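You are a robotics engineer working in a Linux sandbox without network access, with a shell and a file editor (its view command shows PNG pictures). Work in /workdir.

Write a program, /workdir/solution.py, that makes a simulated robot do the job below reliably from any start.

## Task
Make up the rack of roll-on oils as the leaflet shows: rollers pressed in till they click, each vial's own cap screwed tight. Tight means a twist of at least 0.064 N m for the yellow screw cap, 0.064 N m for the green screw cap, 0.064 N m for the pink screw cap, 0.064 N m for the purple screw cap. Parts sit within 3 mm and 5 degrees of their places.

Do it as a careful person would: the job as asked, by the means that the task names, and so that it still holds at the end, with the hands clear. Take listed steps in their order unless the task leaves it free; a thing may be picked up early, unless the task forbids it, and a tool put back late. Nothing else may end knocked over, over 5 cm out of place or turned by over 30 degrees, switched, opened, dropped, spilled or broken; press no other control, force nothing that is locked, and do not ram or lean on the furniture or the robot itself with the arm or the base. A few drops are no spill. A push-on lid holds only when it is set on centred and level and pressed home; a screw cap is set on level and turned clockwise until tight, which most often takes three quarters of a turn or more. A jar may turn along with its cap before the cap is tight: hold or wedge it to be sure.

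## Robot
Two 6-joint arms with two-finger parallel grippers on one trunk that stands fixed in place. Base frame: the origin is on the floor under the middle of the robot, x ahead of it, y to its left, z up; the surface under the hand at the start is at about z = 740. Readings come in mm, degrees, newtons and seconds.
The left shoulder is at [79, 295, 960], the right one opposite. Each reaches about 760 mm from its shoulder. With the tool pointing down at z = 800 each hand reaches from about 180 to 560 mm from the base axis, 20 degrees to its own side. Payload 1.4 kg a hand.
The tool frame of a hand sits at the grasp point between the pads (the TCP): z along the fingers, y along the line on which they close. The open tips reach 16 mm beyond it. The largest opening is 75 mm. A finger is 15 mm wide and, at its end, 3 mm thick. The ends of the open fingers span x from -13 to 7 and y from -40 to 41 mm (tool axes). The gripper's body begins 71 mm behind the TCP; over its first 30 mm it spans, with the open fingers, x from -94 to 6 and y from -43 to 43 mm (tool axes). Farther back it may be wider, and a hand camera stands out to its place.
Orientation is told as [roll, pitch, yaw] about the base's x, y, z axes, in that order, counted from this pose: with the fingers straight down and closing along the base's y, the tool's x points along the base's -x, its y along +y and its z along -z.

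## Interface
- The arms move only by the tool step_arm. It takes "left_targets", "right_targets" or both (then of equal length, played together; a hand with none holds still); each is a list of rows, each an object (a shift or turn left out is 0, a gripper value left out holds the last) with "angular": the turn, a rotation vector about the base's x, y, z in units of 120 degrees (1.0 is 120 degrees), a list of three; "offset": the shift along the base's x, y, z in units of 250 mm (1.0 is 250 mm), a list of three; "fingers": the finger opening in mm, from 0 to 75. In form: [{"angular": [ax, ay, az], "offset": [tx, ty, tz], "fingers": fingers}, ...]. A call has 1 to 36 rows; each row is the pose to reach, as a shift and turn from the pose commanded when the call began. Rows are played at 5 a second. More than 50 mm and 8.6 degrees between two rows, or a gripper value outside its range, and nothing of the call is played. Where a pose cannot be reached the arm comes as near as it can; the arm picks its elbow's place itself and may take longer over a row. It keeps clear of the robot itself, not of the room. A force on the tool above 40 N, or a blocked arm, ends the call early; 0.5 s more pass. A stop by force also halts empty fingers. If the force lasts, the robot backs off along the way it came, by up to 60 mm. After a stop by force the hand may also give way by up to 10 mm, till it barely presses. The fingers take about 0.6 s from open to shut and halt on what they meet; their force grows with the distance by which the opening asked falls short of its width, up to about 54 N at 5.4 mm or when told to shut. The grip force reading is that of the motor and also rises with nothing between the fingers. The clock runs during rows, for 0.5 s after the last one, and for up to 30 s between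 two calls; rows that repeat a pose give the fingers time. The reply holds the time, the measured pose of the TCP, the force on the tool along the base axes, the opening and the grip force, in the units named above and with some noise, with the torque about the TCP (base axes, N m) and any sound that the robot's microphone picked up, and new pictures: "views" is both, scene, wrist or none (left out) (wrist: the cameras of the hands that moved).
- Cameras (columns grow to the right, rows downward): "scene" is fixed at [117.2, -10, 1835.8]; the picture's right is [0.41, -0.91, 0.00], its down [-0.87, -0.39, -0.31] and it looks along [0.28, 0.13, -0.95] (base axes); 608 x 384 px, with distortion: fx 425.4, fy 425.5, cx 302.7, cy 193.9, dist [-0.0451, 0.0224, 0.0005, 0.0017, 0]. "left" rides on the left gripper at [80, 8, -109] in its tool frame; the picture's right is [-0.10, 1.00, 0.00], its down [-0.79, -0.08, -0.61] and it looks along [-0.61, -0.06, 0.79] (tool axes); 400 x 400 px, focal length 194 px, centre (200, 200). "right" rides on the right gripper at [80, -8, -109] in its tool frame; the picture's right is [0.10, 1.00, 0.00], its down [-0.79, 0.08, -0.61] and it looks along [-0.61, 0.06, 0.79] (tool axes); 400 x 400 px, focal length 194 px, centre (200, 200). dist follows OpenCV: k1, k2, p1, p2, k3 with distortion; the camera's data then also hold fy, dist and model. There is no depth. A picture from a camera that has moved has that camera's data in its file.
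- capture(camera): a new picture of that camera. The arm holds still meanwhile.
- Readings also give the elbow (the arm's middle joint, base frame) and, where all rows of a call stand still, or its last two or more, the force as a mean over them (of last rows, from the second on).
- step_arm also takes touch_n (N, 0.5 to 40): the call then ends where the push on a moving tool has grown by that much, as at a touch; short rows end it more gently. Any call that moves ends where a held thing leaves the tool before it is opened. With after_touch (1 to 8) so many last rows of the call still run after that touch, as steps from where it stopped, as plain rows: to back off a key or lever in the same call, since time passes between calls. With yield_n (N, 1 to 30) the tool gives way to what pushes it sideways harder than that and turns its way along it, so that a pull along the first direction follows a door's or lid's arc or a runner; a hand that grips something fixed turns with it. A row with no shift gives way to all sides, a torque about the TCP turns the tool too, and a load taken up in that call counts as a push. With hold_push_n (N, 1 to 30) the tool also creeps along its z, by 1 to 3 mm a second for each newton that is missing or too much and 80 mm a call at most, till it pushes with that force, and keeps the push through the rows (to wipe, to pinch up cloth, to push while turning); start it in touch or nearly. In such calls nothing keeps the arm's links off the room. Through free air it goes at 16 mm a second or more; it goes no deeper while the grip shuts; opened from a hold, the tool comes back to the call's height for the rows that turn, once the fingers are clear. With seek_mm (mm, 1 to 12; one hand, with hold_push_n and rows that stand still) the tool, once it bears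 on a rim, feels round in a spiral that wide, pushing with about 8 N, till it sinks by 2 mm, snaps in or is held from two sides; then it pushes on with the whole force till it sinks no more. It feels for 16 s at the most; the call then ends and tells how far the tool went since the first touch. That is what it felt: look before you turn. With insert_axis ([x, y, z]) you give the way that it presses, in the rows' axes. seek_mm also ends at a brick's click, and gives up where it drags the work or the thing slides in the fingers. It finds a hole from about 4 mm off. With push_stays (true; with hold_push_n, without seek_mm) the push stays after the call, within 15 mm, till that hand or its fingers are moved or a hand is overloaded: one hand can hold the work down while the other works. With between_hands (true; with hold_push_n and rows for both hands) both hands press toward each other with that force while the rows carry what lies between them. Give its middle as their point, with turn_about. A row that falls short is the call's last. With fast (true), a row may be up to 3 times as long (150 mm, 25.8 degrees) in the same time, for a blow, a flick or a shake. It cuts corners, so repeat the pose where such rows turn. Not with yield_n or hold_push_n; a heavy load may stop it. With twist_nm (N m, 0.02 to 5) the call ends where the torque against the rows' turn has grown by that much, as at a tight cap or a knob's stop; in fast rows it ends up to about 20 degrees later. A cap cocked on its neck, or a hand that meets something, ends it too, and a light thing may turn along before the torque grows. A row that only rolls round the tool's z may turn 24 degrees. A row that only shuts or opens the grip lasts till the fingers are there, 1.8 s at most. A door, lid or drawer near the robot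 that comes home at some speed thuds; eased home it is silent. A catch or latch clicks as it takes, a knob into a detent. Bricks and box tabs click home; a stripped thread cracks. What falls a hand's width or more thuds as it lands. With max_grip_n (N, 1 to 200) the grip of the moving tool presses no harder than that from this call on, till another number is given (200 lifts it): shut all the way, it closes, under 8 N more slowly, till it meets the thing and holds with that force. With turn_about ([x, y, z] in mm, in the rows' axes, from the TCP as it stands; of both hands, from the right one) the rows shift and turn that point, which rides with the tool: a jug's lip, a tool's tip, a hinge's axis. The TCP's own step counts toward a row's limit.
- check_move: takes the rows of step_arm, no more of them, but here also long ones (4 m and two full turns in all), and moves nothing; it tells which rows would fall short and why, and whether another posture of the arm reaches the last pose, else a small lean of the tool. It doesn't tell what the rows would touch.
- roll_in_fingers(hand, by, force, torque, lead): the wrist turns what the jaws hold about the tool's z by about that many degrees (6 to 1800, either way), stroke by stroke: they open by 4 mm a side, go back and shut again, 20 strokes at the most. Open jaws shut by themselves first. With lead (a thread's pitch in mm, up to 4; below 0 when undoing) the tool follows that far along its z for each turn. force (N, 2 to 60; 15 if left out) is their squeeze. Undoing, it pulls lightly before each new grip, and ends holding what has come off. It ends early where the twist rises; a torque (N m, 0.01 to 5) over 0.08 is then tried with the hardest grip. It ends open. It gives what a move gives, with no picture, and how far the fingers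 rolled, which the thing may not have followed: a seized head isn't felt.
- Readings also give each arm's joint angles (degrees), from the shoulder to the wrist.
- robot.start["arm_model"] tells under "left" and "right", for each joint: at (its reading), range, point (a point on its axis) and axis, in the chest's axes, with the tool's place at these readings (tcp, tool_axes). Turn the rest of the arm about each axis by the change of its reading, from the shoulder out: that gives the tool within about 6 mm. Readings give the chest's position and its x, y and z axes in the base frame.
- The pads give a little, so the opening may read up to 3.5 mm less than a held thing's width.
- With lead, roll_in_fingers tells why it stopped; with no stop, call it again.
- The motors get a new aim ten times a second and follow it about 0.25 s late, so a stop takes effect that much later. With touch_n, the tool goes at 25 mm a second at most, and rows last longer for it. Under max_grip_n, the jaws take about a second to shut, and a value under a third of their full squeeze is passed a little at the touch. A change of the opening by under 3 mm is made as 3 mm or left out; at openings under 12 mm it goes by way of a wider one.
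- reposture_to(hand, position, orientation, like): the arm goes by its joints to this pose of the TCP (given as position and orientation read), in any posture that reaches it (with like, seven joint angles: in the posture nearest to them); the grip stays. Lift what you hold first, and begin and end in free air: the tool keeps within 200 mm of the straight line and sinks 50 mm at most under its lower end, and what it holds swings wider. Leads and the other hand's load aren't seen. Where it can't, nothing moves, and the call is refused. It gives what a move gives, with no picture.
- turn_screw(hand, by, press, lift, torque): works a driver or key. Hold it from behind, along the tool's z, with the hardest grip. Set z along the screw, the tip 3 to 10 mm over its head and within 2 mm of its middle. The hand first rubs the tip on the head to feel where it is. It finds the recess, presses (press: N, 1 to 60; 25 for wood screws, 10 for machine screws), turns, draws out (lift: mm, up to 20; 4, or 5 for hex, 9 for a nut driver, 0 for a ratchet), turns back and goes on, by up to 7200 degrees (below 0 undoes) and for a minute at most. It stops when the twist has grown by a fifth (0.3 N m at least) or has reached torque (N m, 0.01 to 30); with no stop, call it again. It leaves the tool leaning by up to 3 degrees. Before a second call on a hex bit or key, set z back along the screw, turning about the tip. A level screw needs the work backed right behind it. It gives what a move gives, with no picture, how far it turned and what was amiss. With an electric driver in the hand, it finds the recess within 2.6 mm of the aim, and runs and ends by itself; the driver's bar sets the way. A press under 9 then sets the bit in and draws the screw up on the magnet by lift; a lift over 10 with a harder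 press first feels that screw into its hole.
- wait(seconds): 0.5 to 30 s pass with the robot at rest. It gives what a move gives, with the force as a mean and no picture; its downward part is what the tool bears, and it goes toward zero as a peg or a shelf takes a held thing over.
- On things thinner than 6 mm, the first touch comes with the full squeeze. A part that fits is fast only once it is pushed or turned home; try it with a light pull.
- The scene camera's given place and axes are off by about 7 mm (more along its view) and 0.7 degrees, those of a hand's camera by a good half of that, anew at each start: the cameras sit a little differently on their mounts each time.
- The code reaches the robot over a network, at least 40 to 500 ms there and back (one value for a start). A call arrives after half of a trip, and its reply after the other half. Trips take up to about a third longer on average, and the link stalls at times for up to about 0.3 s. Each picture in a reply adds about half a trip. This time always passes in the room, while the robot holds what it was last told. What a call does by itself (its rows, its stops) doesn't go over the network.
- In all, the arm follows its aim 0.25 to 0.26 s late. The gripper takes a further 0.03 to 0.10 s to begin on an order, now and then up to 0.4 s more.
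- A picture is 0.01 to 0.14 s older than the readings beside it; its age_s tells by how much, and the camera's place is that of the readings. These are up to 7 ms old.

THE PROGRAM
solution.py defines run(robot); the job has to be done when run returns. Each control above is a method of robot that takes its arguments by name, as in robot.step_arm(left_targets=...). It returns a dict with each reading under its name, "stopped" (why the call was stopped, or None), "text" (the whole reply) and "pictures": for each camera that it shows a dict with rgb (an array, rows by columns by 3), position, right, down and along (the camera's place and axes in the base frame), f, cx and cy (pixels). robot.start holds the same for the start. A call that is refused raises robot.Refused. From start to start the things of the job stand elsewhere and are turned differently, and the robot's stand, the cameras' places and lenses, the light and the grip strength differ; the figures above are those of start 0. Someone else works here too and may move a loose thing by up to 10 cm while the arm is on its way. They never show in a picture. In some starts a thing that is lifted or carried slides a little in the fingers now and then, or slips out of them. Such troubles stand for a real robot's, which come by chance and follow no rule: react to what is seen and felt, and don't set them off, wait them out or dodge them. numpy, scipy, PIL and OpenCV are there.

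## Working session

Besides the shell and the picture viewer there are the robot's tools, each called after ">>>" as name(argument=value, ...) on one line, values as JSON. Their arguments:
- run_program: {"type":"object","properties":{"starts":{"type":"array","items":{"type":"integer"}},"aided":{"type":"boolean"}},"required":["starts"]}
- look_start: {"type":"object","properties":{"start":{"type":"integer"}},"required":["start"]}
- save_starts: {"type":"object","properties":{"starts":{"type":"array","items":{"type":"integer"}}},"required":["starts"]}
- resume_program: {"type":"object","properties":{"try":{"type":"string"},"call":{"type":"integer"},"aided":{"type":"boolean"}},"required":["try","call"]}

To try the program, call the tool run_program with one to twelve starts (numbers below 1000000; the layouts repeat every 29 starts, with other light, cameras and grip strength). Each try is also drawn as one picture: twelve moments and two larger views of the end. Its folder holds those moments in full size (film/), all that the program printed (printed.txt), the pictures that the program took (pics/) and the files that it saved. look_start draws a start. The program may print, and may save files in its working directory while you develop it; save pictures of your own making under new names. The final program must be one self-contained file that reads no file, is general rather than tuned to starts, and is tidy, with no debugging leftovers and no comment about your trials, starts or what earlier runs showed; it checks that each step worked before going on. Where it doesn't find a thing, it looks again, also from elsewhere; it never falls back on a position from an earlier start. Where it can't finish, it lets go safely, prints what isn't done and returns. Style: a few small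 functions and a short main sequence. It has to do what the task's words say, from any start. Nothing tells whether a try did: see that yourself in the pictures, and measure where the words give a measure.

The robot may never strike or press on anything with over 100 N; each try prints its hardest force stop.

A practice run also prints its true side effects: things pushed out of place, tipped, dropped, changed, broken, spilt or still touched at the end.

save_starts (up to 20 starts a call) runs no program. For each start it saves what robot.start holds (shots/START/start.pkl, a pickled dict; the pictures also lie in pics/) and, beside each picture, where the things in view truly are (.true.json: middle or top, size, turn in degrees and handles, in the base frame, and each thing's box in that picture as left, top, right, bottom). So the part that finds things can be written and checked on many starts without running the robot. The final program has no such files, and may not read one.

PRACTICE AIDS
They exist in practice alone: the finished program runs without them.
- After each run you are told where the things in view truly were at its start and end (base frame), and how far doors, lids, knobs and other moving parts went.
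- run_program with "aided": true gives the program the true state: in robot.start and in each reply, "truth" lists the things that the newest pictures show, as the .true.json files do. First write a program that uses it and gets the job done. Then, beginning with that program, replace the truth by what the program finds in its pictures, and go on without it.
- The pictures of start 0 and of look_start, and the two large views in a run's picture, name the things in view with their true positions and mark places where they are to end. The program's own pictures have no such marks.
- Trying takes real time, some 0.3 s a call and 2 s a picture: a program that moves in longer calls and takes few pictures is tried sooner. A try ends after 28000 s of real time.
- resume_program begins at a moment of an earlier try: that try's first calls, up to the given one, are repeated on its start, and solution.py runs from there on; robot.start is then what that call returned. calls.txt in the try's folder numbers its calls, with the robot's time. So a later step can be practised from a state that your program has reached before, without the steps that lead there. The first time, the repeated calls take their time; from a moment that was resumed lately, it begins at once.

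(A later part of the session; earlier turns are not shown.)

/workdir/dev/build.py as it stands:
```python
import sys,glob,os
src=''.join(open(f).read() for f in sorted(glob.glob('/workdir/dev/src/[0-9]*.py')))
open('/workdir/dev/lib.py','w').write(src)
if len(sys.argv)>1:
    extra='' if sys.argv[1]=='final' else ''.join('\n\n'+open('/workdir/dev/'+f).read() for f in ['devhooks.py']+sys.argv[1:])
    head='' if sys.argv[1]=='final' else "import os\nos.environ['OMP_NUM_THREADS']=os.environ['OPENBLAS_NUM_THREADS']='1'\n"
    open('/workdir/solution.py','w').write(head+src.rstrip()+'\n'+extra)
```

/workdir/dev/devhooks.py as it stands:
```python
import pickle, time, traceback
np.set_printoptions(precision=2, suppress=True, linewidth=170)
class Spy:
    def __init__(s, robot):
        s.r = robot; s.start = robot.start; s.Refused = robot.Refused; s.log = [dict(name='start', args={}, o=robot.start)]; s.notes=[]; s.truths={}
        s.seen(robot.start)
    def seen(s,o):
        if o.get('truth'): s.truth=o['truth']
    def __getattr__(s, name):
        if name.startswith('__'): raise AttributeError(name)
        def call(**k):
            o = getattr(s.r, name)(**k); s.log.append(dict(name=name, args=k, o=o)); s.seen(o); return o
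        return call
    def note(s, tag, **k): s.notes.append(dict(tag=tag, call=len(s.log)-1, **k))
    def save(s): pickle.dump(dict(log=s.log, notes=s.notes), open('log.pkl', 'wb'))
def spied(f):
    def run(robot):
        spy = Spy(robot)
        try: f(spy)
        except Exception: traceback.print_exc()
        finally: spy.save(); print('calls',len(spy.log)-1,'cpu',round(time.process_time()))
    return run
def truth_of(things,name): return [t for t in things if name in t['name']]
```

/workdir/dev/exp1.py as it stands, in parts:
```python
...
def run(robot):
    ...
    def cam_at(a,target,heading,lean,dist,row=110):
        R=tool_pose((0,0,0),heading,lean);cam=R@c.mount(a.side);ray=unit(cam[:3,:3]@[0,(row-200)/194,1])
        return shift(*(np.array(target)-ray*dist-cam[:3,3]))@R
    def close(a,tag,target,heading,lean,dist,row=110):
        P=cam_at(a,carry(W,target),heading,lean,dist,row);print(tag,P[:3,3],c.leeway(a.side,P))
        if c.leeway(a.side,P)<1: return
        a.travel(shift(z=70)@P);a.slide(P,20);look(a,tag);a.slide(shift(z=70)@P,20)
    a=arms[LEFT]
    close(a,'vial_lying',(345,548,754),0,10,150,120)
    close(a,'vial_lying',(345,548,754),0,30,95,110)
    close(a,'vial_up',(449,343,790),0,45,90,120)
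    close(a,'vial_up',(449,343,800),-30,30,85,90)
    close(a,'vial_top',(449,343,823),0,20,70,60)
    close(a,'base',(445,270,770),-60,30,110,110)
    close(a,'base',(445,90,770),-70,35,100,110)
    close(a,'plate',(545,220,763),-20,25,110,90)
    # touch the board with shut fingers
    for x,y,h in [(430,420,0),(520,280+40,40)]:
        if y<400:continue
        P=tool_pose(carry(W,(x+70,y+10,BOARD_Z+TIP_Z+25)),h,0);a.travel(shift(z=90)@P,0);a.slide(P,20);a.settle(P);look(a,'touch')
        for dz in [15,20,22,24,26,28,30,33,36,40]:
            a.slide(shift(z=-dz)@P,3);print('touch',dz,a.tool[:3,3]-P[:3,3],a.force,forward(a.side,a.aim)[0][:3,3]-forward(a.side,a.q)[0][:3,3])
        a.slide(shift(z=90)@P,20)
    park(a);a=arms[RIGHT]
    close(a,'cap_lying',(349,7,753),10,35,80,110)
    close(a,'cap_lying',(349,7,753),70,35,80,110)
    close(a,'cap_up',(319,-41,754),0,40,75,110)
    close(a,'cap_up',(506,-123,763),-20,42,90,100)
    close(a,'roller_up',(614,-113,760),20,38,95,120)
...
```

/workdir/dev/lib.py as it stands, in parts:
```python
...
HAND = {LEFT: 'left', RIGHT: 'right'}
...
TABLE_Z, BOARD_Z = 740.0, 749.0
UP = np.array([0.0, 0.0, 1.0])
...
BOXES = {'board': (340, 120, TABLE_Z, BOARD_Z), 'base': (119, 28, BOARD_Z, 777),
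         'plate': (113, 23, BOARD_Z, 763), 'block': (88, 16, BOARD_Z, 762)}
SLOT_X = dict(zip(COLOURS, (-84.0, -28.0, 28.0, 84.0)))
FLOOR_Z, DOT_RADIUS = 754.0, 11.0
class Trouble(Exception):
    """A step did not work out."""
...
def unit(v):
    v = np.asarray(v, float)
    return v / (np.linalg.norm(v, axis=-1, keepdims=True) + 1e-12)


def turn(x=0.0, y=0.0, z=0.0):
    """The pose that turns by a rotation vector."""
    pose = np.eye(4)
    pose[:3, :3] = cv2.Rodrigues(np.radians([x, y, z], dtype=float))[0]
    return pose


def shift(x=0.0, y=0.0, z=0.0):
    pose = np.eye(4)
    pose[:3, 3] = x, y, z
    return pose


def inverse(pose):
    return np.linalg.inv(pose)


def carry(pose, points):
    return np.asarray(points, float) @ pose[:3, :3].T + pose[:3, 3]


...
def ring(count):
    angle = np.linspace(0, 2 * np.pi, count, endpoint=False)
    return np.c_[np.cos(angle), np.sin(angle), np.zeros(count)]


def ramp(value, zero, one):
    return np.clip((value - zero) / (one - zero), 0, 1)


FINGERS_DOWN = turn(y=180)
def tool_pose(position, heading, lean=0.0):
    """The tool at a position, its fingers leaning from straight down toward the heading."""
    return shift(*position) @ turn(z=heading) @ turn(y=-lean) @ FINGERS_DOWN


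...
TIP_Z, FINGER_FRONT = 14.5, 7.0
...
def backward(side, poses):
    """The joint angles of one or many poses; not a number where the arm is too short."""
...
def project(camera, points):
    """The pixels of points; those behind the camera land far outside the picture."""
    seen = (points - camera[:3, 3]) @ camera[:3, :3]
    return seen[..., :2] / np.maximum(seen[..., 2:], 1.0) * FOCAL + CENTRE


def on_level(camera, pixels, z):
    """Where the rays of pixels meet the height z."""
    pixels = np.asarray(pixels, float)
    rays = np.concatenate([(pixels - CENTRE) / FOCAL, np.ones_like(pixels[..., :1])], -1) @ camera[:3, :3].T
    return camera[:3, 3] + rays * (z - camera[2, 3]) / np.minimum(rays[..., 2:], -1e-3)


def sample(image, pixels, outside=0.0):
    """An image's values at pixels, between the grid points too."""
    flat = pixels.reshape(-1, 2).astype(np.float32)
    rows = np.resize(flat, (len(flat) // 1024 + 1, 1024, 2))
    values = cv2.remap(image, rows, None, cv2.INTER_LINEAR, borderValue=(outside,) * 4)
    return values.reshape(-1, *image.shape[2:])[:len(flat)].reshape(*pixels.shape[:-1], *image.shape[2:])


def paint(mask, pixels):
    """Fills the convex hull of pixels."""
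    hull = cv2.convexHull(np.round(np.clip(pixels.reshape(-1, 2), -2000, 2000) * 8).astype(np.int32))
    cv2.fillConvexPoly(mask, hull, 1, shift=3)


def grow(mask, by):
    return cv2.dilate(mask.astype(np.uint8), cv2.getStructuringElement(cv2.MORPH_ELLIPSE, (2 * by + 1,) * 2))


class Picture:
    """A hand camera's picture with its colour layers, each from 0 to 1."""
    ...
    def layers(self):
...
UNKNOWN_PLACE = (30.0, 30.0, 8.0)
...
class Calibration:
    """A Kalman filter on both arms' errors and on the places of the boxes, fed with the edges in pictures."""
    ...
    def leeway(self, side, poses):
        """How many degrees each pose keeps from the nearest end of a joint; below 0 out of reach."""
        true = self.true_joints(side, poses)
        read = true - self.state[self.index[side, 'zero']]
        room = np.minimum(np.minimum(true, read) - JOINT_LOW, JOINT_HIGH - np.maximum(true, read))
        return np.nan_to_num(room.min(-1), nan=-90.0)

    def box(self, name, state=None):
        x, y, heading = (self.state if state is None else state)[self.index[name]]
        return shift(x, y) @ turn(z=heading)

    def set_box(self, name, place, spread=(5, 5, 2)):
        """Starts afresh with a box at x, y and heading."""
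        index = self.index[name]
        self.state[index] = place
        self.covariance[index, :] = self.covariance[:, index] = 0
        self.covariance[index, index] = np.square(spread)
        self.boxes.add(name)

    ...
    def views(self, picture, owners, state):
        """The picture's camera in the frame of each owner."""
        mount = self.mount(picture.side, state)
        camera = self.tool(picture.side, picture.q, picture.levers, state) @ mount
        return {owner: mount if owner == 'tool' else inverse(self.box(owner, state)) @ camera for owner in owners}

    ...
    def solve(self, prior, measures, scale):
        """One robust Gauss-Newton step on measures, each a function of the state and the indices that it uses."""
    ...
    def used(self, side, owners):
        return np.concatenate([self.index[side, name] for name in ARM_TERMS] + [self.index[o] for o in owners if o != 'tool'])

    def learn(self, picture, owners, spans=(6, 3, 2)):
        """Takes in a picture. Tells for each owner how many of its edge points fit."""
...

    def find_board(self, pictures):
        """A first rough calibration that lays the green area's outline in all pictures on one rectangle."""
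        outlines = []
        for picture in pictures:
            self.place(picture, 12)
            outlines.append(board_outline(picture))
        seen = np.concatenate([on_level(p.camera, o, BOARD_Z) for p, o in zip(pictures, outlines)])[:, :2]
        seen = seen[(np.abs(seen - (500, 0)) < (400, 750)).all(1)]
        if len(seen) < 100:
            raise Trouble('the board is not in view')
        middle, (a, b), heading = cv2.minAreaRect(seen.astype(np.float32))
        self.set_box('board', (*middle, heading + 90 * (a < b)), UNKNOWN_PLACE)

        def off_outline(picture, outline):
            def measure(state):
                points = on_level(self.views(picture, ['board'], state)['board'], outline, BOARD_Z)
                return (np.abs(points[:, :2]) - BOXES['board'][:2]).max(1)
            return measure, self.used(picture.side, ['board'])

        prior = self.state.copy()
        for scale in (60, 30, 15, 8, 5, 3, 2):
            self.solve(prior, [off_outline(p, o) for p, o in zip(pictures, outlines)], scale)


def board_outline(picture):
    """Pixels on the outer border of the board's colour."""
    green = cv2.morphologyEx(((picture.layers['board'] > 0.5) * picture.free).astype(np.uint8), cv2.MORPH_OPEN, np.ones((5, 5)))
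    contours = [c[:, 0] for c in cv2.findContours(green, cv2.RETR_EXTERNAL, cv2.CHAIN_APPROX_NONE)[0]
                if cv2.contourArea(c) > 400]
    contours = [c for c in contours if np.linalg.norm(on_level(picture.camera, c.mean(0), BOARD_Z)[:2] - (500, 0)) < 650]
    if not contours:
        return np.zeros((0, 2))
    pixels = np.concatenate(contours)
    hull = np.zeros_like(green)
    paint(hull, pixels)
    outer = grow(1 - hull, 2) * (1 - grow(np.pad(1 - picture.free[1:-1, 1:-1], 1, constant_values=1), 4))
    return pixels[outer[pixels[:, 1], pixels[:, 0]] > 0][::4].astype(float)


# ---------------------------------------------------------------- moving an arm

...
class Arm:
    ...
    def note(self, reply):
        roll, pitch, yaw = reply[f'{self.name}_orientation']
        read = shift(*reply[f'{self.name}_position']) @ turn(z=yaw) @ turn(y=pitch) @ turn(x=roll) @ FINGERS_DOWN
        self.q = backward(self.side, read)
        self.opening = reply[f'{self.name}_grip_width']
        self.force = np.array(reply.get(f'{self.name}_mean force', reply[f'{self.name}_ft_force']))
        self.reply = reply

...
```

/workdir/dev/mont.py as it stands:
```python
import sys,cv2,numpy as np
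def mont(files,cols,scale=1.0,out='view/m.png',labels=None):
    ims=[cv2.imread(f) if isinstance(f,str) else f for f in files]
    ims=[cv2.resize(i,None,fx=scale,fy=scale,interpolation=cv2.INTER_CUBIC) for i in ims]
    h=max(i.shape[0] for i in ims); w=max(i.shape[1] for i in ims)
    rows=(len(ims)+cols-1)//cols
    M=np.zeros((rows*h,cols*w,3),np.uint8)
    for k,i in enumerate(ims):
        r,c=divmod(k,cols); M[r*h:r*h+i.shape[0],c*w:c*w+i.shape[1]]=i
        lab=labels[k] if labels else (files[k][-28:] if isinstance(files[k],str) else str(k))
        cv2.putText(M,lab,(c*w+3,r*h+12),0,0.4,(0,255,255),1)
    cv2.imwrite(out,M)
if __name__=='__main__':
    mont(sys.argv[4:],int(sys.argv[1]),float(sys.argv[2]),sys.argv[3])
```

View /workdir/view/m.png

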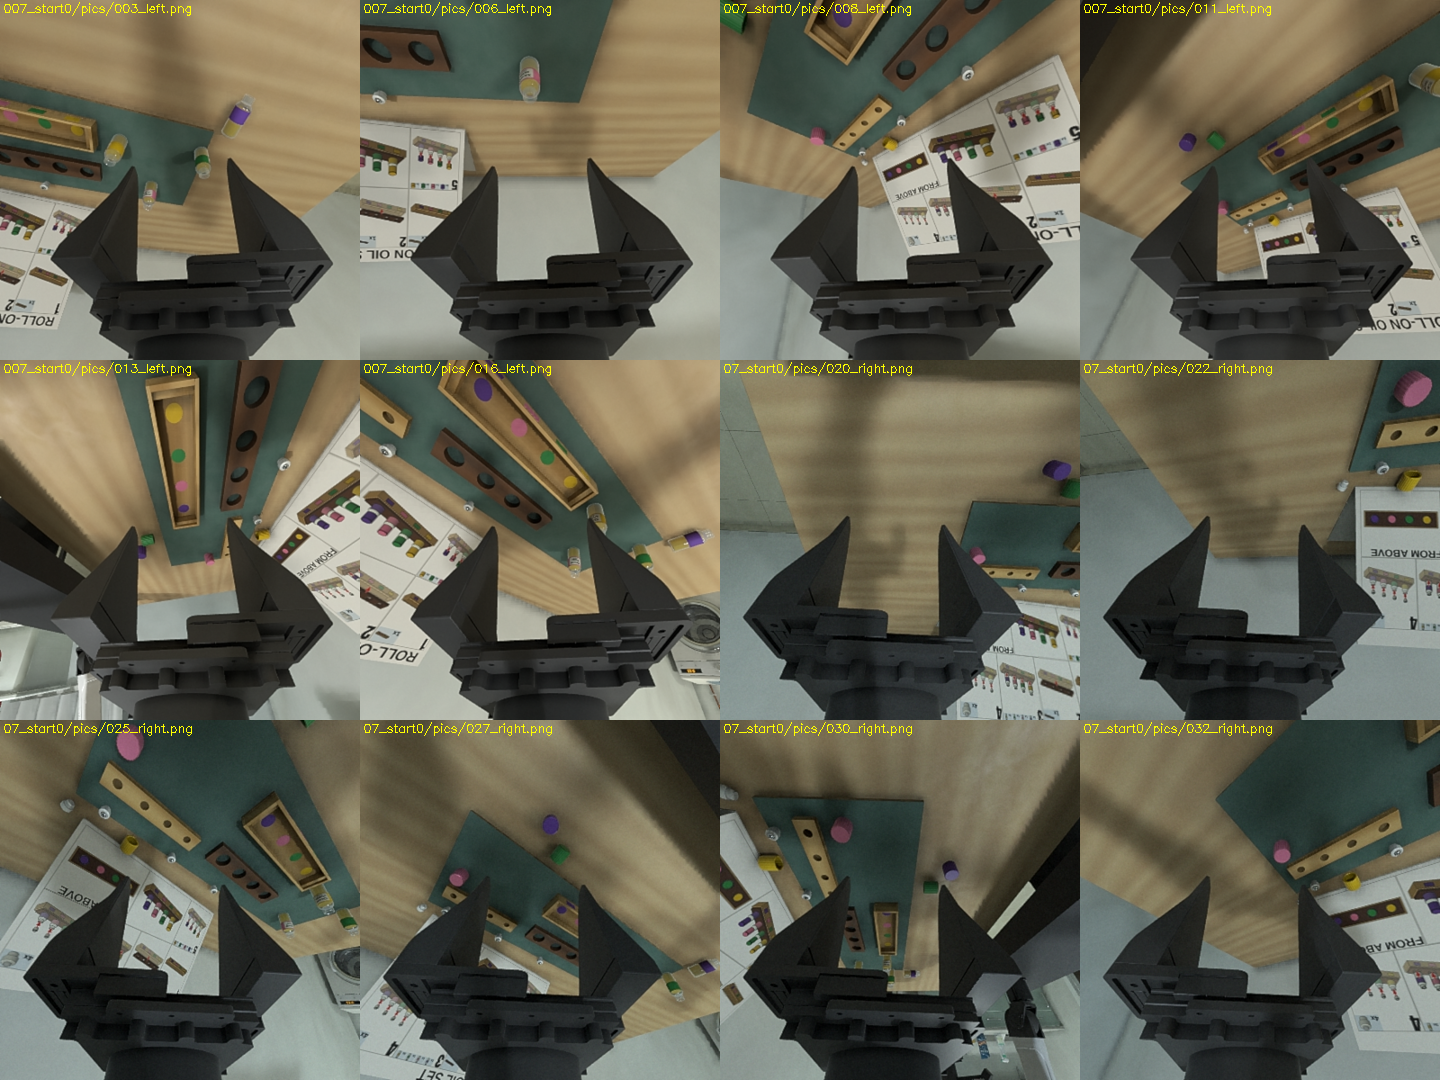

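```bash
cd /workdir/dev; python3 - <<'E'
s=open('src/40_calibration.py').read()
a=s.index("    def find_board(self, pictures):");
new='''    def find_board(self, pictures):
        """A first rough calibration that lays the green area's outline in all pictures on one rectangle."""
        for picture in pictures:
            self.place(picture, 12)
        green, wood = (mosaic(pictures, BOARD_Z, layer) for layer in ('board', 'wood'))
        place, score = best_place([(green - wood, patch(340, 120)), (wood - green, patch(380, 160) - patch(340, 120))],
                                  range(-105, -74, 3))
        if score < 0.5:
            raise Trouble('the board is not in view')
        self.set_box('board', place, UNKNOWN_PLACE)
        outlines = [board_outline(picture, self.box('board')) for picture in pictures]

        def off_outline(picture, outline):
            def measure(state):
                points = on_level(self.views(picture, ['board'], state)['board'], outline, BOARD_Z)
                return (np.abs(points[:, :2]) - BOXES['board'][:2]).max(1)
            return measure, self.used(picture.side, ['board'])

        prior = self.state.copy()
        for scale in (40, 25, 15, 8, 5, 3, 2):
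            self.solve(prior, [off_outline(p, o) for p, o in zip(pictures, outlines)], scale)


def board_outline(picture, board):
    """Pixels on the outer border of the board's colour."""
    green = cv2.morphologyEx(((picture.layers['board'] > 0.5) * picture.free).astype(np.uint8), cv2.MORPH_OPEN, np.ones((5, 5)))
    contours = [c[:, 0] for c in cv2.findContours(green, cv2.RETR_EXTERNAL, cv2.CHAIN_APPROX_NONE)[0] if cv2.contourArea(c) > 400]
    view = inverse(board) @ picture.camera
    contours = [c for c in contours if (np.abs(on_level(view, c, BOARD_Z)[:, :2]) < (400, 180)).all(1).mean() > 0.8]
    if not contours:
        return np.zeros((0, 2))
    pixels = np.concatenate(contours)
    hull = np.zeros_like(green)
    paint(hull, pixels)
    outer = grow(1 - hull, 2) * (1 - grow(np.pad(1 - picture.free[1:-1, 1:-1], 1, constant_values=1), 4))
    return pixels[outer[pixels[:, 1], pixels[:, 0]] > 0][::4].astype(float)


# ---------------------------------------------------------------- finding the boxes

CELL = 3.0
GRID = np.stack(np.meshgrid(np.arange(180, 800, CELL), np.arange(-560, 700, CELL)), -1)


def mosaic(pictures, z, layer):
    """A layer as it would look from above if all lay at the height z; near and steep views count most."""
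    points = np.dstack([GRID, np.full(GRID.shape[:2], z)])
    total, weights = 0, 0.02
    for picture in pictures:
        pixels = project(picture.camera, points)
        weight = sample(picture.free, pixels) * unit(picture.camera[:3, 3] - points)[..., 2] ** 4
        total, weights = total + weight * sample(picture.layers[layer], pixels), weights + weight
    return (total / weights).astype(np.float32)


def patch(half_length, half_width, x=0.0):
    """A rectangle on a square grid, with its length along the columns."""
    along, across = np.meshgrid(*[np.arange(-135, 136) * CELL] * 2)
    return (ramp(np.abs(along - x) - half_length, 1.5, -1.5) * ramp(np.abs(across) - half_width, 1.5, -1.5)).astype(np.float32)


def best_place(pairs, headings, allowed=True):
    """The x, y and heading at which mosaics have the highest means over their patches, and the sum of these means."""
    reach = 1 + int(max(np.hypot(*(np.argwhere(shape) - 135).T).max() for _, shape in pairs))
    best = (None, -np.inf)
    for heading in headings:
        matrix = cv2.getRotationMatrix2D((135, 135), -heading, 1) + [[0, 0, reach - 135]] * 2
        score = sum(cv2.filter2D(image, -1, cv2.warpAffine(shape, matrix, (2 * reach + 1,) * 2) / shape.sum(),
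                                 borderType=cv2.BORDER_CONSTANT) for image, shape in pairs)
        cell = np.unravel_index(np.argmax(np.where(allowed, score, -9)), score.shape)
        if score[cell] > best[1]:
            best = ((*GRID[cell], heading), score[cell])
    return best


def search_box(name, pictures, allowed):
    """The rough place of the base, the plate or the block, and how well the pictures agree with it."""
    length, width, foot, top = BOXES[name]
    level = 0.4 * foot + 0.6 * top
    green, own = mosaic(pictures, level, 'board'), mosaic(pictures, level, 'plate' if name == 'plate' else 'wood')
    pairs = [(own - green, patch(length, width)), (0.5 * green - 0.5 * own, patch(length + 14, width + 14) - patch(length + 3, width + 3))]
    if name == 'base':
        pairs += [(0.5 * mosaic(pictures, FLOOR_Z, colour), patch(10, 10, x)) for colour, x in SLOT_X.items()]
    return best_place(pairs, range(0, 360 if name == 'base' else 180, 4), allowed)


'''
open('src/40_calibration.py','w').write(s[:a]+new)
E
python3 build.py
cat > off.py <<'E'
import os;os.environ['OMP_NUM_THREADS']=os.environ['OPENBLAS_NUM_THREADS']='1'
from lib import *
import pickle,time,lib,sys
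from mont import mont
np.set_printoptions(precision=2,suppress=True,linewidth=170)
def readq(o,side):
    h=HAND[side];r,p,y=o[h+'_orientation'];return backward(side,shift(*o[h+'_position'])@turn(z=y)@turn(y=p)@turn(x=r)@FINGERS_DOWN)
def load(run):
    D=pickle.load(open(f'/workdir/runs/{run}/log.pkl','rb'))
    return (D,[]) if isinstance(D,list) else (D['log'],D['notes'])
def pictures(L):
    pics=[];cast={1:np.zeros(2,'f4'),-1:np.zeros(2,'f4')};last=None
    for i,e in enumerate(L):
        if 'left_position' in e['o']: last=e['o']
        for side,h in HAND.items():
            if h in e['o'].get('pictures',{}):
                pics.append(Picture(side,e['o']['pictures'][h]['rgb'],readq(last,side),last[h+'_grip_width'],cast[side]));cast[side]=pics[-1].cast;pics[-1].call=i
    return pics
def truth(L):
    d={}
    for e in L:
        for t in e['o'].get('truth',[]):d.setdefault((t['name'],tuple(np.round(np.array(t['centre'])/8))),t)
    return list(d.values())
def big(p,s): return cv2.resize(p.rgb[...,::-1].astype(np.uint8),None,fx=s,fy=s,interpolation=cv2.INTER_CUBIC)
def dots(im,uv,s,col=(255,0,255),r=12):
    for u in uv.reshape(-1,2):
        if np.abs(u).max()<1000:cv2.circle(im,tuple(np.round(((u+.5)*s-.5)*16).astype(int)),r,col,-1,cv2.LINE_AA,4)
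E
cat > t12.py <<'E'
from off import *
for run in ['007_start0','005_start13','005_start0','005_start29','005_start2']:
    L,N=load(run);P=pictures(L);T=truth(L);print(run,list(L[3]['o'].keys())[:3])
    pics=P[2:14] if run[2]=='7' else P[2:8]+P[24:30]
    c=Calibration();t0=time.time()
    for s in HAND: c.learn([p for p in P if p.side==s][0],['tool'],(14,8,4,2))
    c.find_board(pics);print(' board',c.state[c.index['board']],[t['centre'] for t in T if 'board' in t['name']],round(time.time()-t0,1))
    for p in pics:c.learn(p,['board'])
    for p in pics:c.place(p)
    near=(np.abs(carry(inverse(c.box('board')),np.dstack([GRID,GRID[...,:1]]))[...,:2])<(350,140)).all(-1)
    for n in ['base','plate','block']:
        t0=time.time();r=search_box(n,pics,near);print(' ',n,np.array(r[0]),round(r[1],2),[(t['centre'],t['yaw']) for t in T if n in t['name']],round(time.time()-t0,1))
    if run[2]=='7':
        mont([(255*np.clip(np.dstack([mosaic(pics,760,l) for l in ls]),0,1)).astype(np.uint8) for ls in [('plate','board','wood'),('purple','green','pink'),('white','yellow','yellow')]],3,2,'/workdir/view/m.png')
E
python3 t12.py
```

```text
007_start0 ['stopped', 'text', 'taken']
 board [515.75 174.8  -90.75] [[505.0, 180.0, 744.0]] 1.2
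  base [450. 175. 268.] 2.41 [([445.0, 180.0, 763.0], -90.0)] 2.1
  plate [552. 184.  88.] 0.53 [([545.0, 190.0, 756.0], -90.0)] 0.5
  block [564. -53.  88.] 1.31 [([560.0, -48.0, 755.0], -90.0)] 0.4
005_start13 ['stopped', 'text', 'taken']
 board [502.4   77.37 -90.23] [[505.0, 80.0, 744.0]] 1.1
  base [441.  79. 272.] 2.18 [([445.0, 80.0, 763.0], -90.0)] 2.0
  plate [540.  88.  88.] 0.53 [([545.0, 90.0, 756.0], -90.0)] 0.5
  block [ 555. -149.   88.] 1.25 [([560.0, -148.0, 755.0], -90.0)] 0.4
005_start0 ['stopped', 'text', 'taken']
 board [512.53 174.47 -90.59] [[505.0, 180.0, 744.0]] 1.0
  base [450. 175. 268.] 2.4 [([445.0, 180.0, 763.0], -90.0)] 2.1
  plate [552. 181.  88.] 0.58 [([545.0, 190.0, 756.0], -90.0)] 0.5
  block [564. -53.  92.] 1.23 [([560.0, -48.0, 755.0], -90.0)] 0.4
005_start29 ['stopped', 'text', 'taken']
 board [511.28 175.63 -90.48] [[505.0, 180.0, 744.0]] 1.1
  base [450. 175. 268.] 2.44 [([445.0, 180.0, 763.0], -90.0)] 2.1
  plate [552. 184.  88.] 0.6 [([545.0, 190.0, 756.0], -90.0)] 0.5
  block [561. -53.  88.] 1.24 [([560.0, -48.0, 755.0], -90.0)] 0.4
005_start2 ['stopped', 'text', 'taken']
 board [500.77  83.72 -89.65] [[505.0, 80.0, 744.0]] 1.1
  base [438.  85. 272.] 2.19 [([445.0, 80.0, 763.0], -90.0)] 2.0
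  plate [540.  94.  92.] 0.57 [([545.0, 90.0, 756.0], -90.0)] 0.5
  block [ 555. -143.   92.] 1.26 [([560.0, -148.0, 755.0], -90.0)] 0.4
```

```bash
cd /workdir/dev; python3 build.py exp1.py
```

```text
(no output)
```

>>> run_program(starts=[0], aided=true)

```text
start 0: the program ran to its end; ended at 96 s after 59 calls; force stops 0; side effects: none; picture: runs/008_start0/film.png
truly, at the start (base frame, mm): bamboo base middle [445.0, 180.0, 763.0], turned -90.0 degrees; hole plate middle [545.0, 190.0, 756.0], turned -90.0 degrees; yellow oil vial middle [449.0, 343.0, 786.0], turned 5.0 degrees; green oil vial middle [436.0, 510.0, 786.0], turned 180.0 degrees; pink oil vial middle [560.0, 422.0, 786.0], turned -50.0 degrees; purple oil vial middle [345.0, 548.0, 754.0], turned -92.0 degrees; roller insert middle [614.0, 27.0, 760.0], turned 141.0 degrees; yellow screw cap middle [652.0, -51.0, 753.0], turned -89.0 degrees; roller insert middle [621.0, 168.0, 760.0], turned -127.0 degrees; green screw cap middle [349.0, 7.0, 753.0], turned 92.0 degrees; roller insert middle [614.0, -113.0, 760.0], turned -22.0 degrees; pink screw cap middle [506.0, -123.0, 763.0], turned 4.0 degrees; roller insert middle [656.0, -164.0, 748.0], turned 71.0 degrees; purple screw cap middle [319.0, -41.0, 754.0], turned 16.0 degrees; oil board middle [505.0, 180.0, 744.0], turned -90.0 degrees; roller block middle [560.0, -48.0, 755.0], turned -90.0 degrees
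truly, at the end (base frame, mm): bamboo base middle [445.0, 180.0, 763.0], turned -90.0 degrees; hole plate middle [545.0, 190.0, 756.0], turned -90.0 degrees; yellow oil vial middle [449.0, 343.0, 786.0], turned 5.0 degrees; green oil vial middle [436.0, 510.0, 786.0], turned 180.0 degrees; pink oil vial middle [560.0, 422.0, 786.0], turned -50.0 degrees; purple oil vial middle [345.0, 548.0, 754.0], turned -92.0 degrees; roller insert middle [614.0, 27.0, 760.0], turned 141.0 degrees; yellow screw cap middle [652.0, -51.0, 753.0], turned -89.0 degrees; roller insert middle [621.0, 168.0, 760.0], turned -127.0 degrees; green screw cap middle [349.0, 7.0, 753.0], turned 92.0 degrees; roller insert middle [614.0, -113.0, 760.0], turned -22.0 degrees; pink screw cap middle [506.0, -123.0, 763.0], turned 4.0 degrees; roller insert middle [656.0, -164.0, 748.0], turned 71.0 degrees; purple screw cap middle [319.0, -41.0, 754.0], turned 16.0 degrees; oil board middle [505.0, 180.0, 744.0], turned -90.0 degrees; oil leaflet middle [783.0, 59.0, 873.0], turned -97.0 degrees
board [509.24 174.45 -90.58] {'name': 'oil board', 'centre': [505.0, 180.0, 744.0], 'size': [680.0, 240.0, 9.0], 'yaw': -90.0, 'tilt': 0, 'foot_top_z': [740.0, 749.0]}
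vial_lying [386.06 540.92 800.94] 41.571899842633066
vial_lying [410.08 539.07 773.71] 67.67586988891001
vial_up [507.21 333.28 817.86] 56.03159583773005
vial_up [511.83 298.33 816.88] 61.39223362157777
vial_top [539.91 331.18 817.62] 44.04323189880702
base [469.56 222.1  800.7 ] 58.46529622486846
base [461.37  35.03 797.98] 64.51646585666217
plate [600.98 189.5  794.71] 28.730791310108927
Traceback (most recent call last):
  File "solution.py", line 675, in run
    try: f(spy)
         ~^^^^^
  File "solution.py", line 723, in run
    P=tool_pose(carry(W,(x+70,y+10,BOARD_Z+TIP_Z+25)),h,0);a.travel(shift(z=90)@P,0);a.slide(P,20);a.settle(P);look(a,'touch')
                                                           ~~~~~~~~^^^^^^^^^^^^^^^^^
  File "solution.py", line 621, in travel
    path = self.sweep(self.calibration.readings(self.side, pose))
                      ~~~~~~~~~~~~~~~~~~~~~~~~~^^^^^^^^^^^^^^^^^
  File "solution.py", line 379, in readings
    raise Trouble('a pose is out of reach')
<run_path>.Trouble: a pose is out of reach
calls 59 cpu 3
```

```bash
cd /workdir; python3 dev/mont.py 3 1.5 view/m.png $(ls runs/008_start0/pics/*.png | sed -n 16,21p)
```

```text
(no output)
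```

View /workdir/view/m.png

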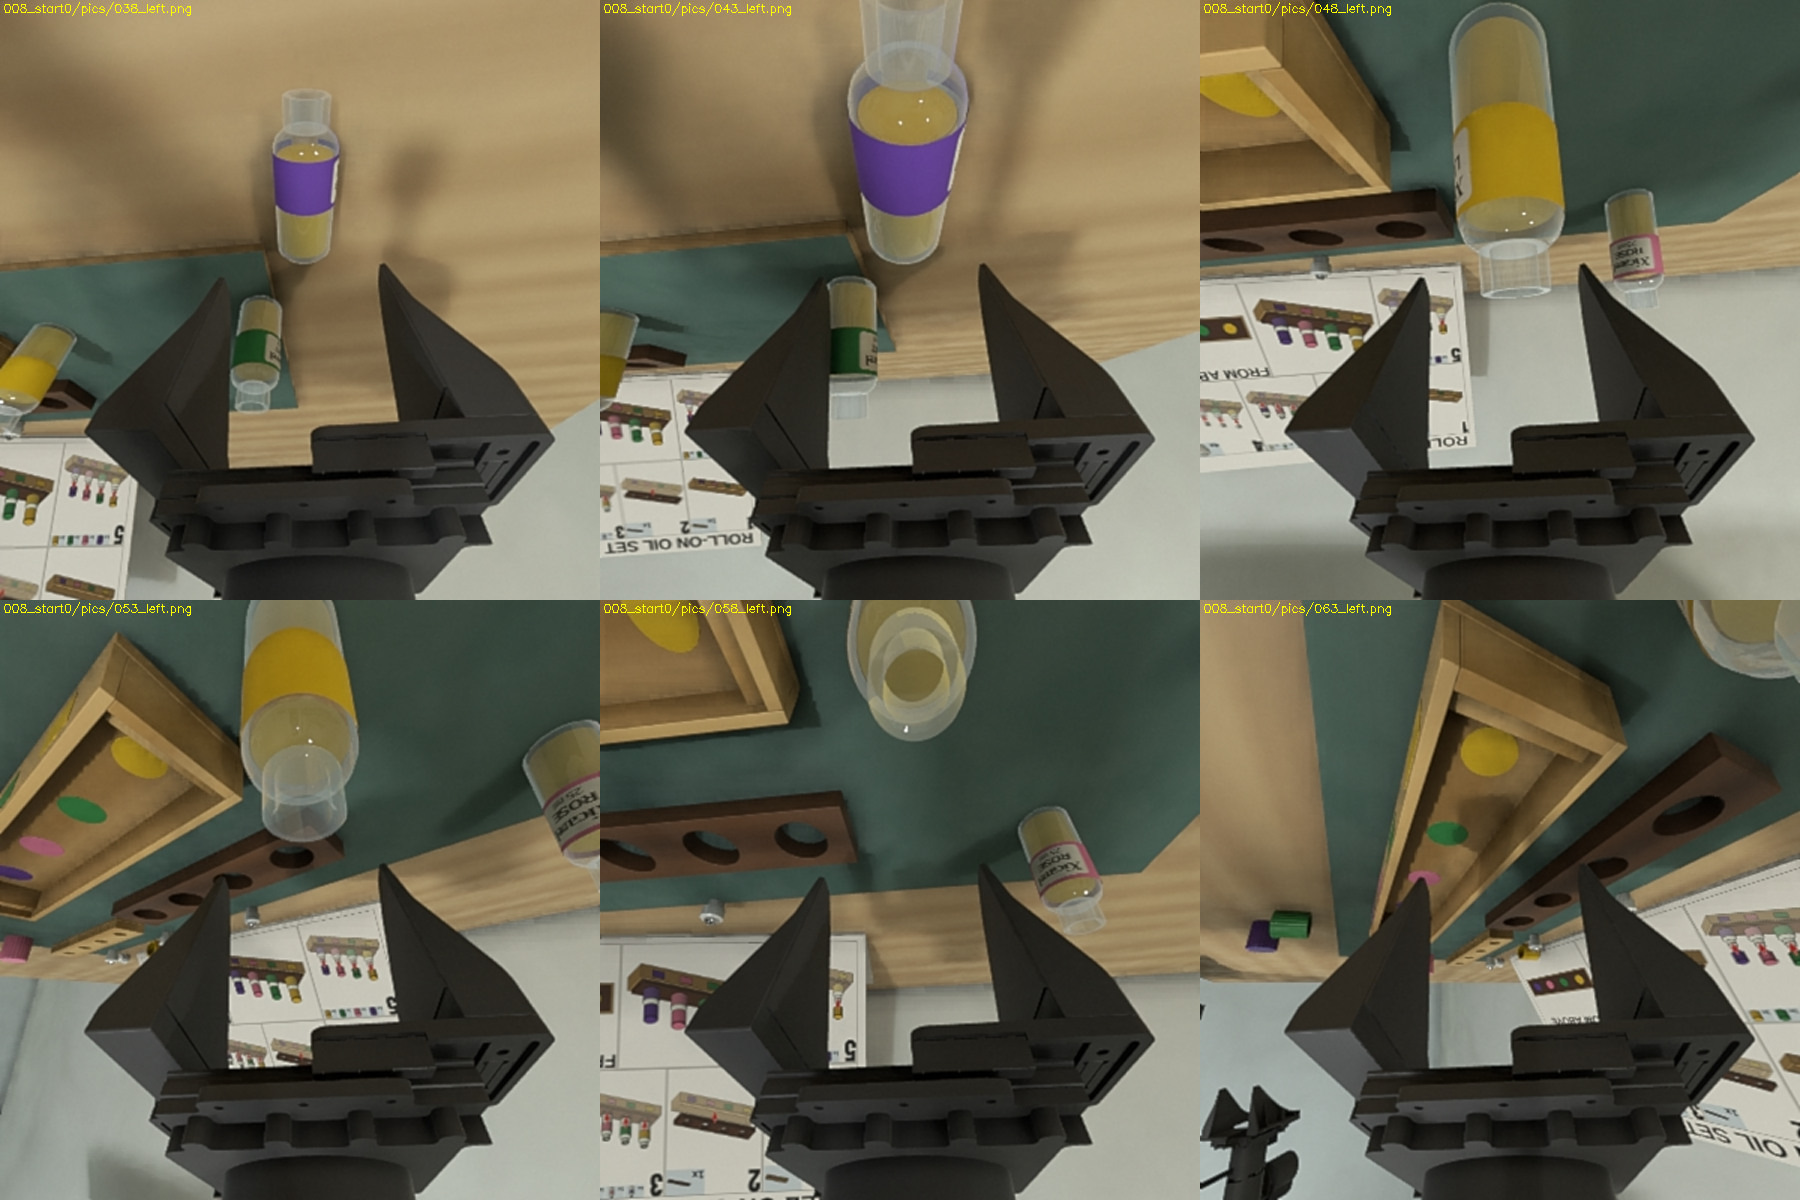

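```bash
cd /workdir/dev; python3 - <<'E'
s=open('exp1.py').read()
s=s.replace("    close(a,'vial_lying'","    0 and close(a,'vial_lying'").replace("    close(a,'vial_up'","    0 and close(a,'vial_up'").replace("    close(a,'vial_top'","    0 and close(a,'vial_top'").replace("    close(a,'base'","    0 and close(a,'base'").replace("    close(a,'plate'","    0 and close(a,'plate'")
s=s.replace("""    for x,y,h in [(430,420,0),(520,280+40,40)]:
        if y<400:continue
        P=tool_pose(carry(W,(x+70,y+10,BOARD_Z+TIP_Z+25)),h,0)""","""    for x,y,h,l in [(420,430,0,0),(550,340,0,30)]:
        P=tool_pose(carry(W,(x,y,BOARD_Z+25)),h,l)@shift(z=-TIP_Z)""")
s=s.replace("if c.leeway(a.side,P)<1: return","if c.leeway(a.side,np.array([P,shift(z=70)@P])).min()<1: return")
s=s.replace("[15,20,22,24,26,28,30,33,36,40]","[15,20,23,26,29,33,38]")
open('exp1.py','w').write(s)
E
python3 build.py exp1.py
```

```text
(no output)
```

>>> run_program(starts=[0], aided=true)

```text
start 0: the program ran to its end; ended at 156 s after 83 calls; force stops 0; side effects: none; picture: runs/009_start0/film.png
truly, at the start (base frame, mm): bamboo base middle [445.0, 180.0, 763.0], turned -90.0 degrees; hole plate middle [545.0, 190.0, 756.0], turned -90.0 degrees; yellow oil vial middle [449.0, 343.0, 786.0], turned 5.0 degrees; green oil vial middle [436.0, 510.0, 786.0], turned 180.0 degrees; pink oil vial middle [560.0, 422.0, 786.0], turned -50.0 degrees; purple oil vial middle [345.0, 548.0, 754.0], turned -92.0 degrees; roller insert middle [614.0, 27.0, 760.0], turned 141.0 degrees; yellow screw cap middle [652.0, -51.0, 753.0], turned -89.0 degrees; roller insert middle [621.0, 168.0, 760.0], turned -127.0 degrees; green screw cap middle [349.0, 7.0, 753.0], turned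 92.0 degrees; roller insert middle [614.0, -113.0, 760.0], turned -22.0 degrees; pink screw cap middle [506.0, -123.0, 763.0], turned 4.0 degrees; roller insert middle [656.0, -164.0, 748.0], turned 71.0 degrees; purple screw cap middle [319.0, -41.0, 754.0], turned 16.0 degrees; oil board middle [505.0, 180.0, 744.0], turned -90.0 degrees; roller block middle [560.0, -48.0, 755.0], turned -90.0 degrees
truly, at the end (base frame, mm): bamboo base middle [451.0, 187.0, 763.0], turned -89.0 degrees; hole plate middle [545.0, 190.0, 756.0], turned -90.0 degrees; yellow oil vial middle [449.0, 343.0, 786.0], turned 5.0 degrees; green oil vial middle [436.0, 510.0, 786.0], turned 180.0 degrees; pink oil vial middle [560.0, 422.0, 786.0], turned -50.0 degrees; purple oil vial middle [345.0, 548.0, 754.0], turned -92.0 degrees; roller insert middle [614.0, 27.0, 760.0], turned 141.0 degrees; yellow screw cap middle [652.0, -51.0, 753.0], turned -89.0 degrees; roller insert middle [621.0, 168.0, 760.0], turned -127.0 degrees; green screw cap middle [349.0, 7.0, 753.0], turned 92.0 degrees; roller insert middle [614.0, -113.0, 760.0], turned -22.0 degrees; pink screw cap middle [506.0, -123.0, 763.0], turned 4.0 degrees; roller insert middle [656.0, -164.0, 748.0], turned 71.0 degrees; purple screw cap middle [319.0, -41.0, 754.0], turned 16.0 degrees
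board [509.15 174.12 -90.66] {'name': 'oil board', 'centre': [505.0, 180.0, 744.0], 'size': [680.0, 240.0, 9.0], 'yaw': -90.0, 'tilt': 0, 'foot_top_z': [740.0, 749.0]}
touch 15 [ -0.03   0.68 -14.17] [-0.2  0.2  0.3] [-0.07 -0.58 -3.22]
touch 20 [ -1.3    0.18 -19.31] [ 0.7 -1.  -1.2] [-0.13 -1.24 -3.74]
touch 23 [  1.21   0.56 -21.42] [-0.9 -0.6  0.5] [ 0.93 -0.48 -2.57]
touch 26 [  1.22   0.77 -22.53] [1.2 0.7 3.9] [-3.41 -1.6  -6.68]
touch 29 [  1.42   0.56 -22.57] [0.9 1.1 3.9] [-3.02 -1.41 -9.41]
touch 33 [  1.12   0.86 -22.63] [0.6 0.4 6.5] [ -3.43  -1.65 -13.57]
touch 38 [  1.32   0.44 -22.73] [ 0.7 -0.2  9.1] [ -3.61  -1.61 -18.49]
touch 15 [  0.18  -0.58 -13.35] [-0.5  0.3  0.2] [-2.69  0.3  -5.51]
touch 20 [  1.76  -0.06 -17.24] [-1.1  0.2  0.2] [ 0.34  0.76 -3.15]
touch 23 [  1.81  -0.05 -19.5 ] [-1.2  0.3  1.7] [-2.09  0.19 -4.86]
touch 26 [  1.71   0.46 -19.51] [-0.8 -0.5  3.4] [-2.4  -0.35 -8.93]
touch 29 [  1.66  -0.37 -19.5 ] [-1.2  1.2  5.8] [ -2.69  -0.09 -12.03]
touch 33 [  2.03   0.56 -19.65] [-2.9  0.2  5.7] [ -0.46  -0.02 -14.23]
touch 38 [  1.67  -0.77 -19.83] [-4.7 -0.5  8.9] [ -4.54   0.07 -21.88]
cap_lying [417.24  17.17 765.47] 68.6053786903039
cap_lying [371.85  67.25 765.5 ] 69.92758683089131
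cap_up [390.74 -42.1  769.38] 52.82819589895409
cap_up [ 563.45 -146.69  792.48] 61.16828209053209
roller_up [ 663.53 -100.4   782.38] 27.885042388154474
roller_up [671.52 -96.5  790.81] 41.59102078673714
roller_lying [ 697.78 -166.14  783.54] 34.89421346466248
zero [ 0.18 -0.13  0.06 -5.28 -1.7  -0.31] sag [0.   0.13 0.02 0.5  0.46 0.  ] stand [-18.76   1.34   2.26   0.15  -0.82  -0.  ] tip [0.37 0.02 0.43] mount [ 0.32 -1.05  5.24  0.03 -0.15  0.09]
zero [-0.07  0.01 -0.01  2.96  2.18  3.94] sag [0.   0.14 0.   0.47 0.53 0.  ] stand [ 9.45 -0.52 -5.69  0.05 -1.26 -0.  ] tip [-0.05  0.57 -1.38] mount [ 0.18  3.74  3.14  0.13 -0.02 -0.09]
calls 83 cpu 3
```

```bash
cd /workdir; python3 - <<'E'
import sys;sys.path.insert(0,'dev')
import glob,cv2
from mont import mont
f=sorted(glob.glob('runs/009_start0/pics/*.png'))[-7:]
mont([cv2.imread(x)[20:200,110:290] for x in f],4,2.6,'view/m.png')
E
```

```text
(no output)
```

View /workdir/view/m.png

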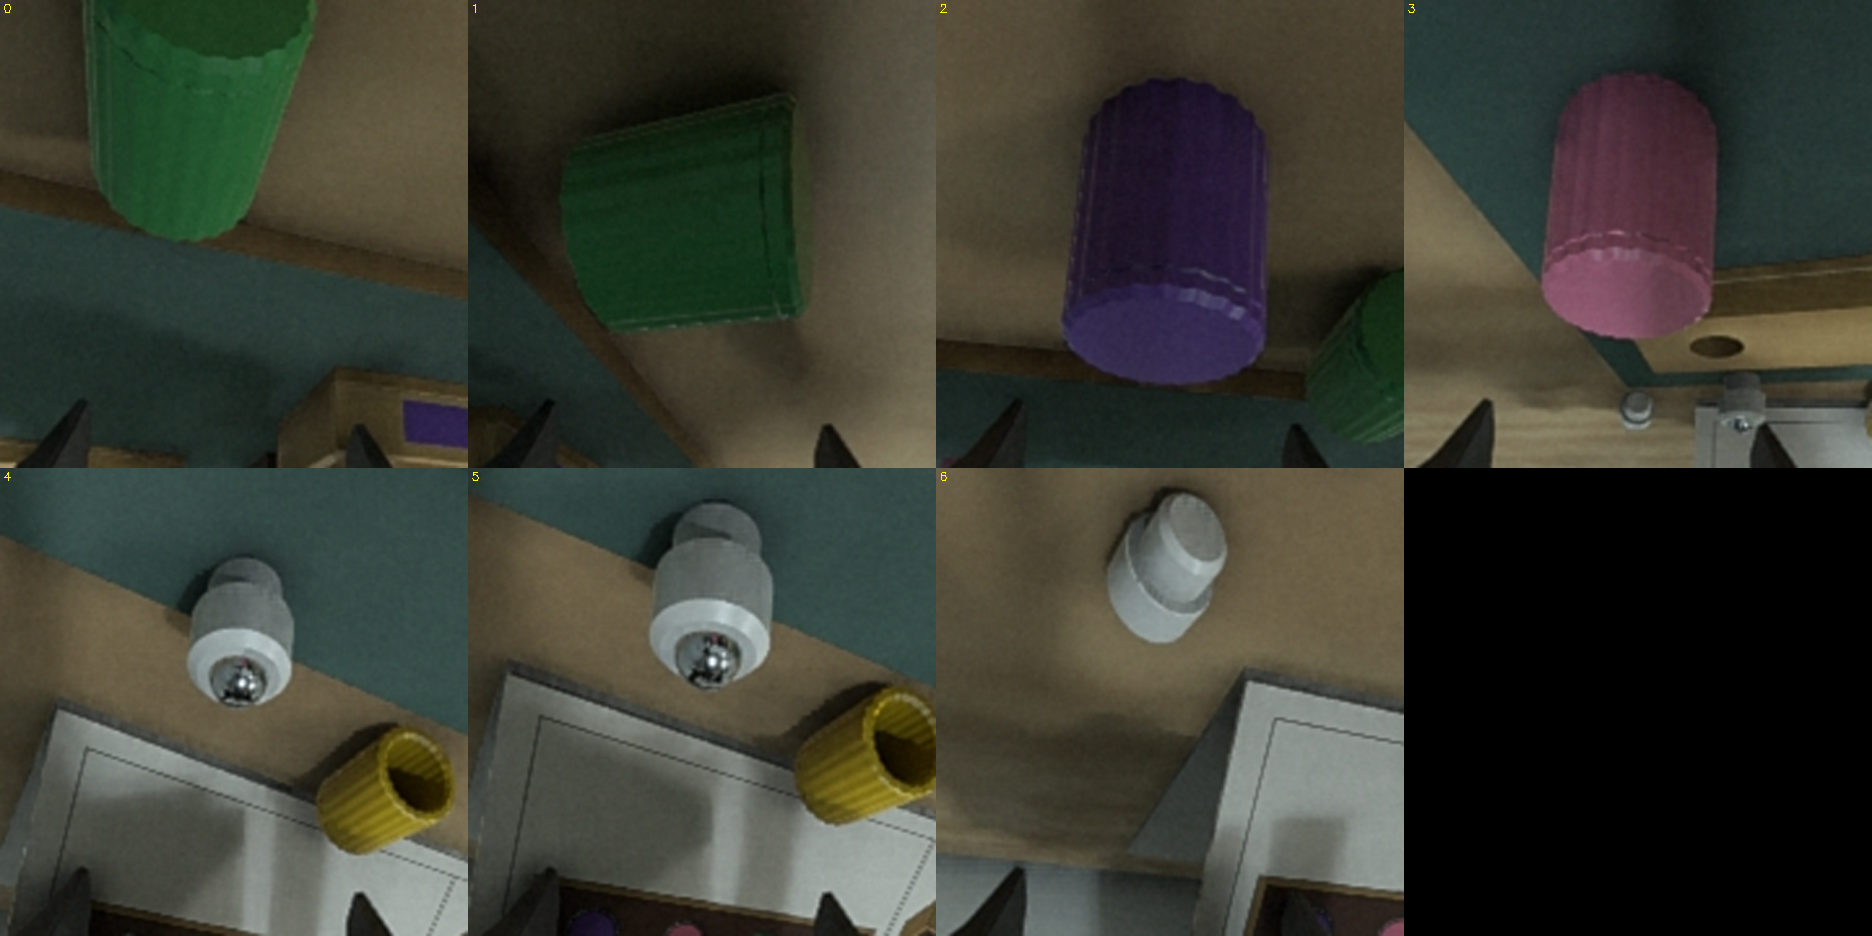

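```bash
cd /workdir/dev; cat > t13.py <<'E'
from off import *
def getp(run):
    L,N=load(run);P={p.call:p for p in pictures(L)};out=[]
    for n in N:
        if 'camera' in n:
            p=P[n['call']];p.place(n['tool'],n['camera']);p.note=n;out.append(p)
    return out
A=getp('008_start0');B=getp('009_start0')
def rings(p,pose,prof,s=5,half=60,col=(255,0,255)):
    im=big(p,s);pts=np.concatenate([ring(40)*r+UP*z for z,r in prof]);uv=project(p.camera,carry(pose,pts));dots(im,uv,s,col,16)
    c=np.clip((uv.mean(0)*s).astype(int),half*s,(400-half)*s);return im[c[1]-half*s:c[1]+half*s,c[0]-half*s:c[0]+half*s]
if __name__=='__main__':
    print([p.note['tag'] for p in A],[p.note['tag'] for p in B])
    W=A[0].note['W'];WB=B[0].note['W']
    vial=[(0,12.5),(2,14.5),(31,14.6),(55,14.6),(58,14.5),(61.5,9.7),(74,9.7),(74,7)]
    roller=[(0,5.5),(1,6.6),(8,6.6),(8,8.5),(16.5,8.5),(19,5.8),(22,.1)]
    cap=[(0,13),(28,13),(29,12)]
    ims=[rings(A[2],W@shift(449,343,749),vial,3,100),rings(A[3],W@shift(449,343,749),vial,3,100),rings(A[0],W@shift(345,548,754.5)@turn(z=-92)@turn(x=91)@shift(z=-37),vial,4,75),
      rings(B[6],WB@shift(614,-113,749),roller,8,37),rings(B[7],WB@shift(614,-113,749),roller,8,37),rings(B[4],WB@shift(319,-41,740),cap,4,75)]
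    mont(ims,3,1,'/workdir/view/m.png')
E
python3 t13.py
```

```text
['vial_lying', 'vial_lying', 'vial_up', 'vial_up', 'vial_top', 'base', 'base', 'plate'] ['touch', 'touch', 'cap_lying', 'cap_lying', 'cap_up', 'cap_up', 'roller_up', 'roller_up', 'roller_lying']
```

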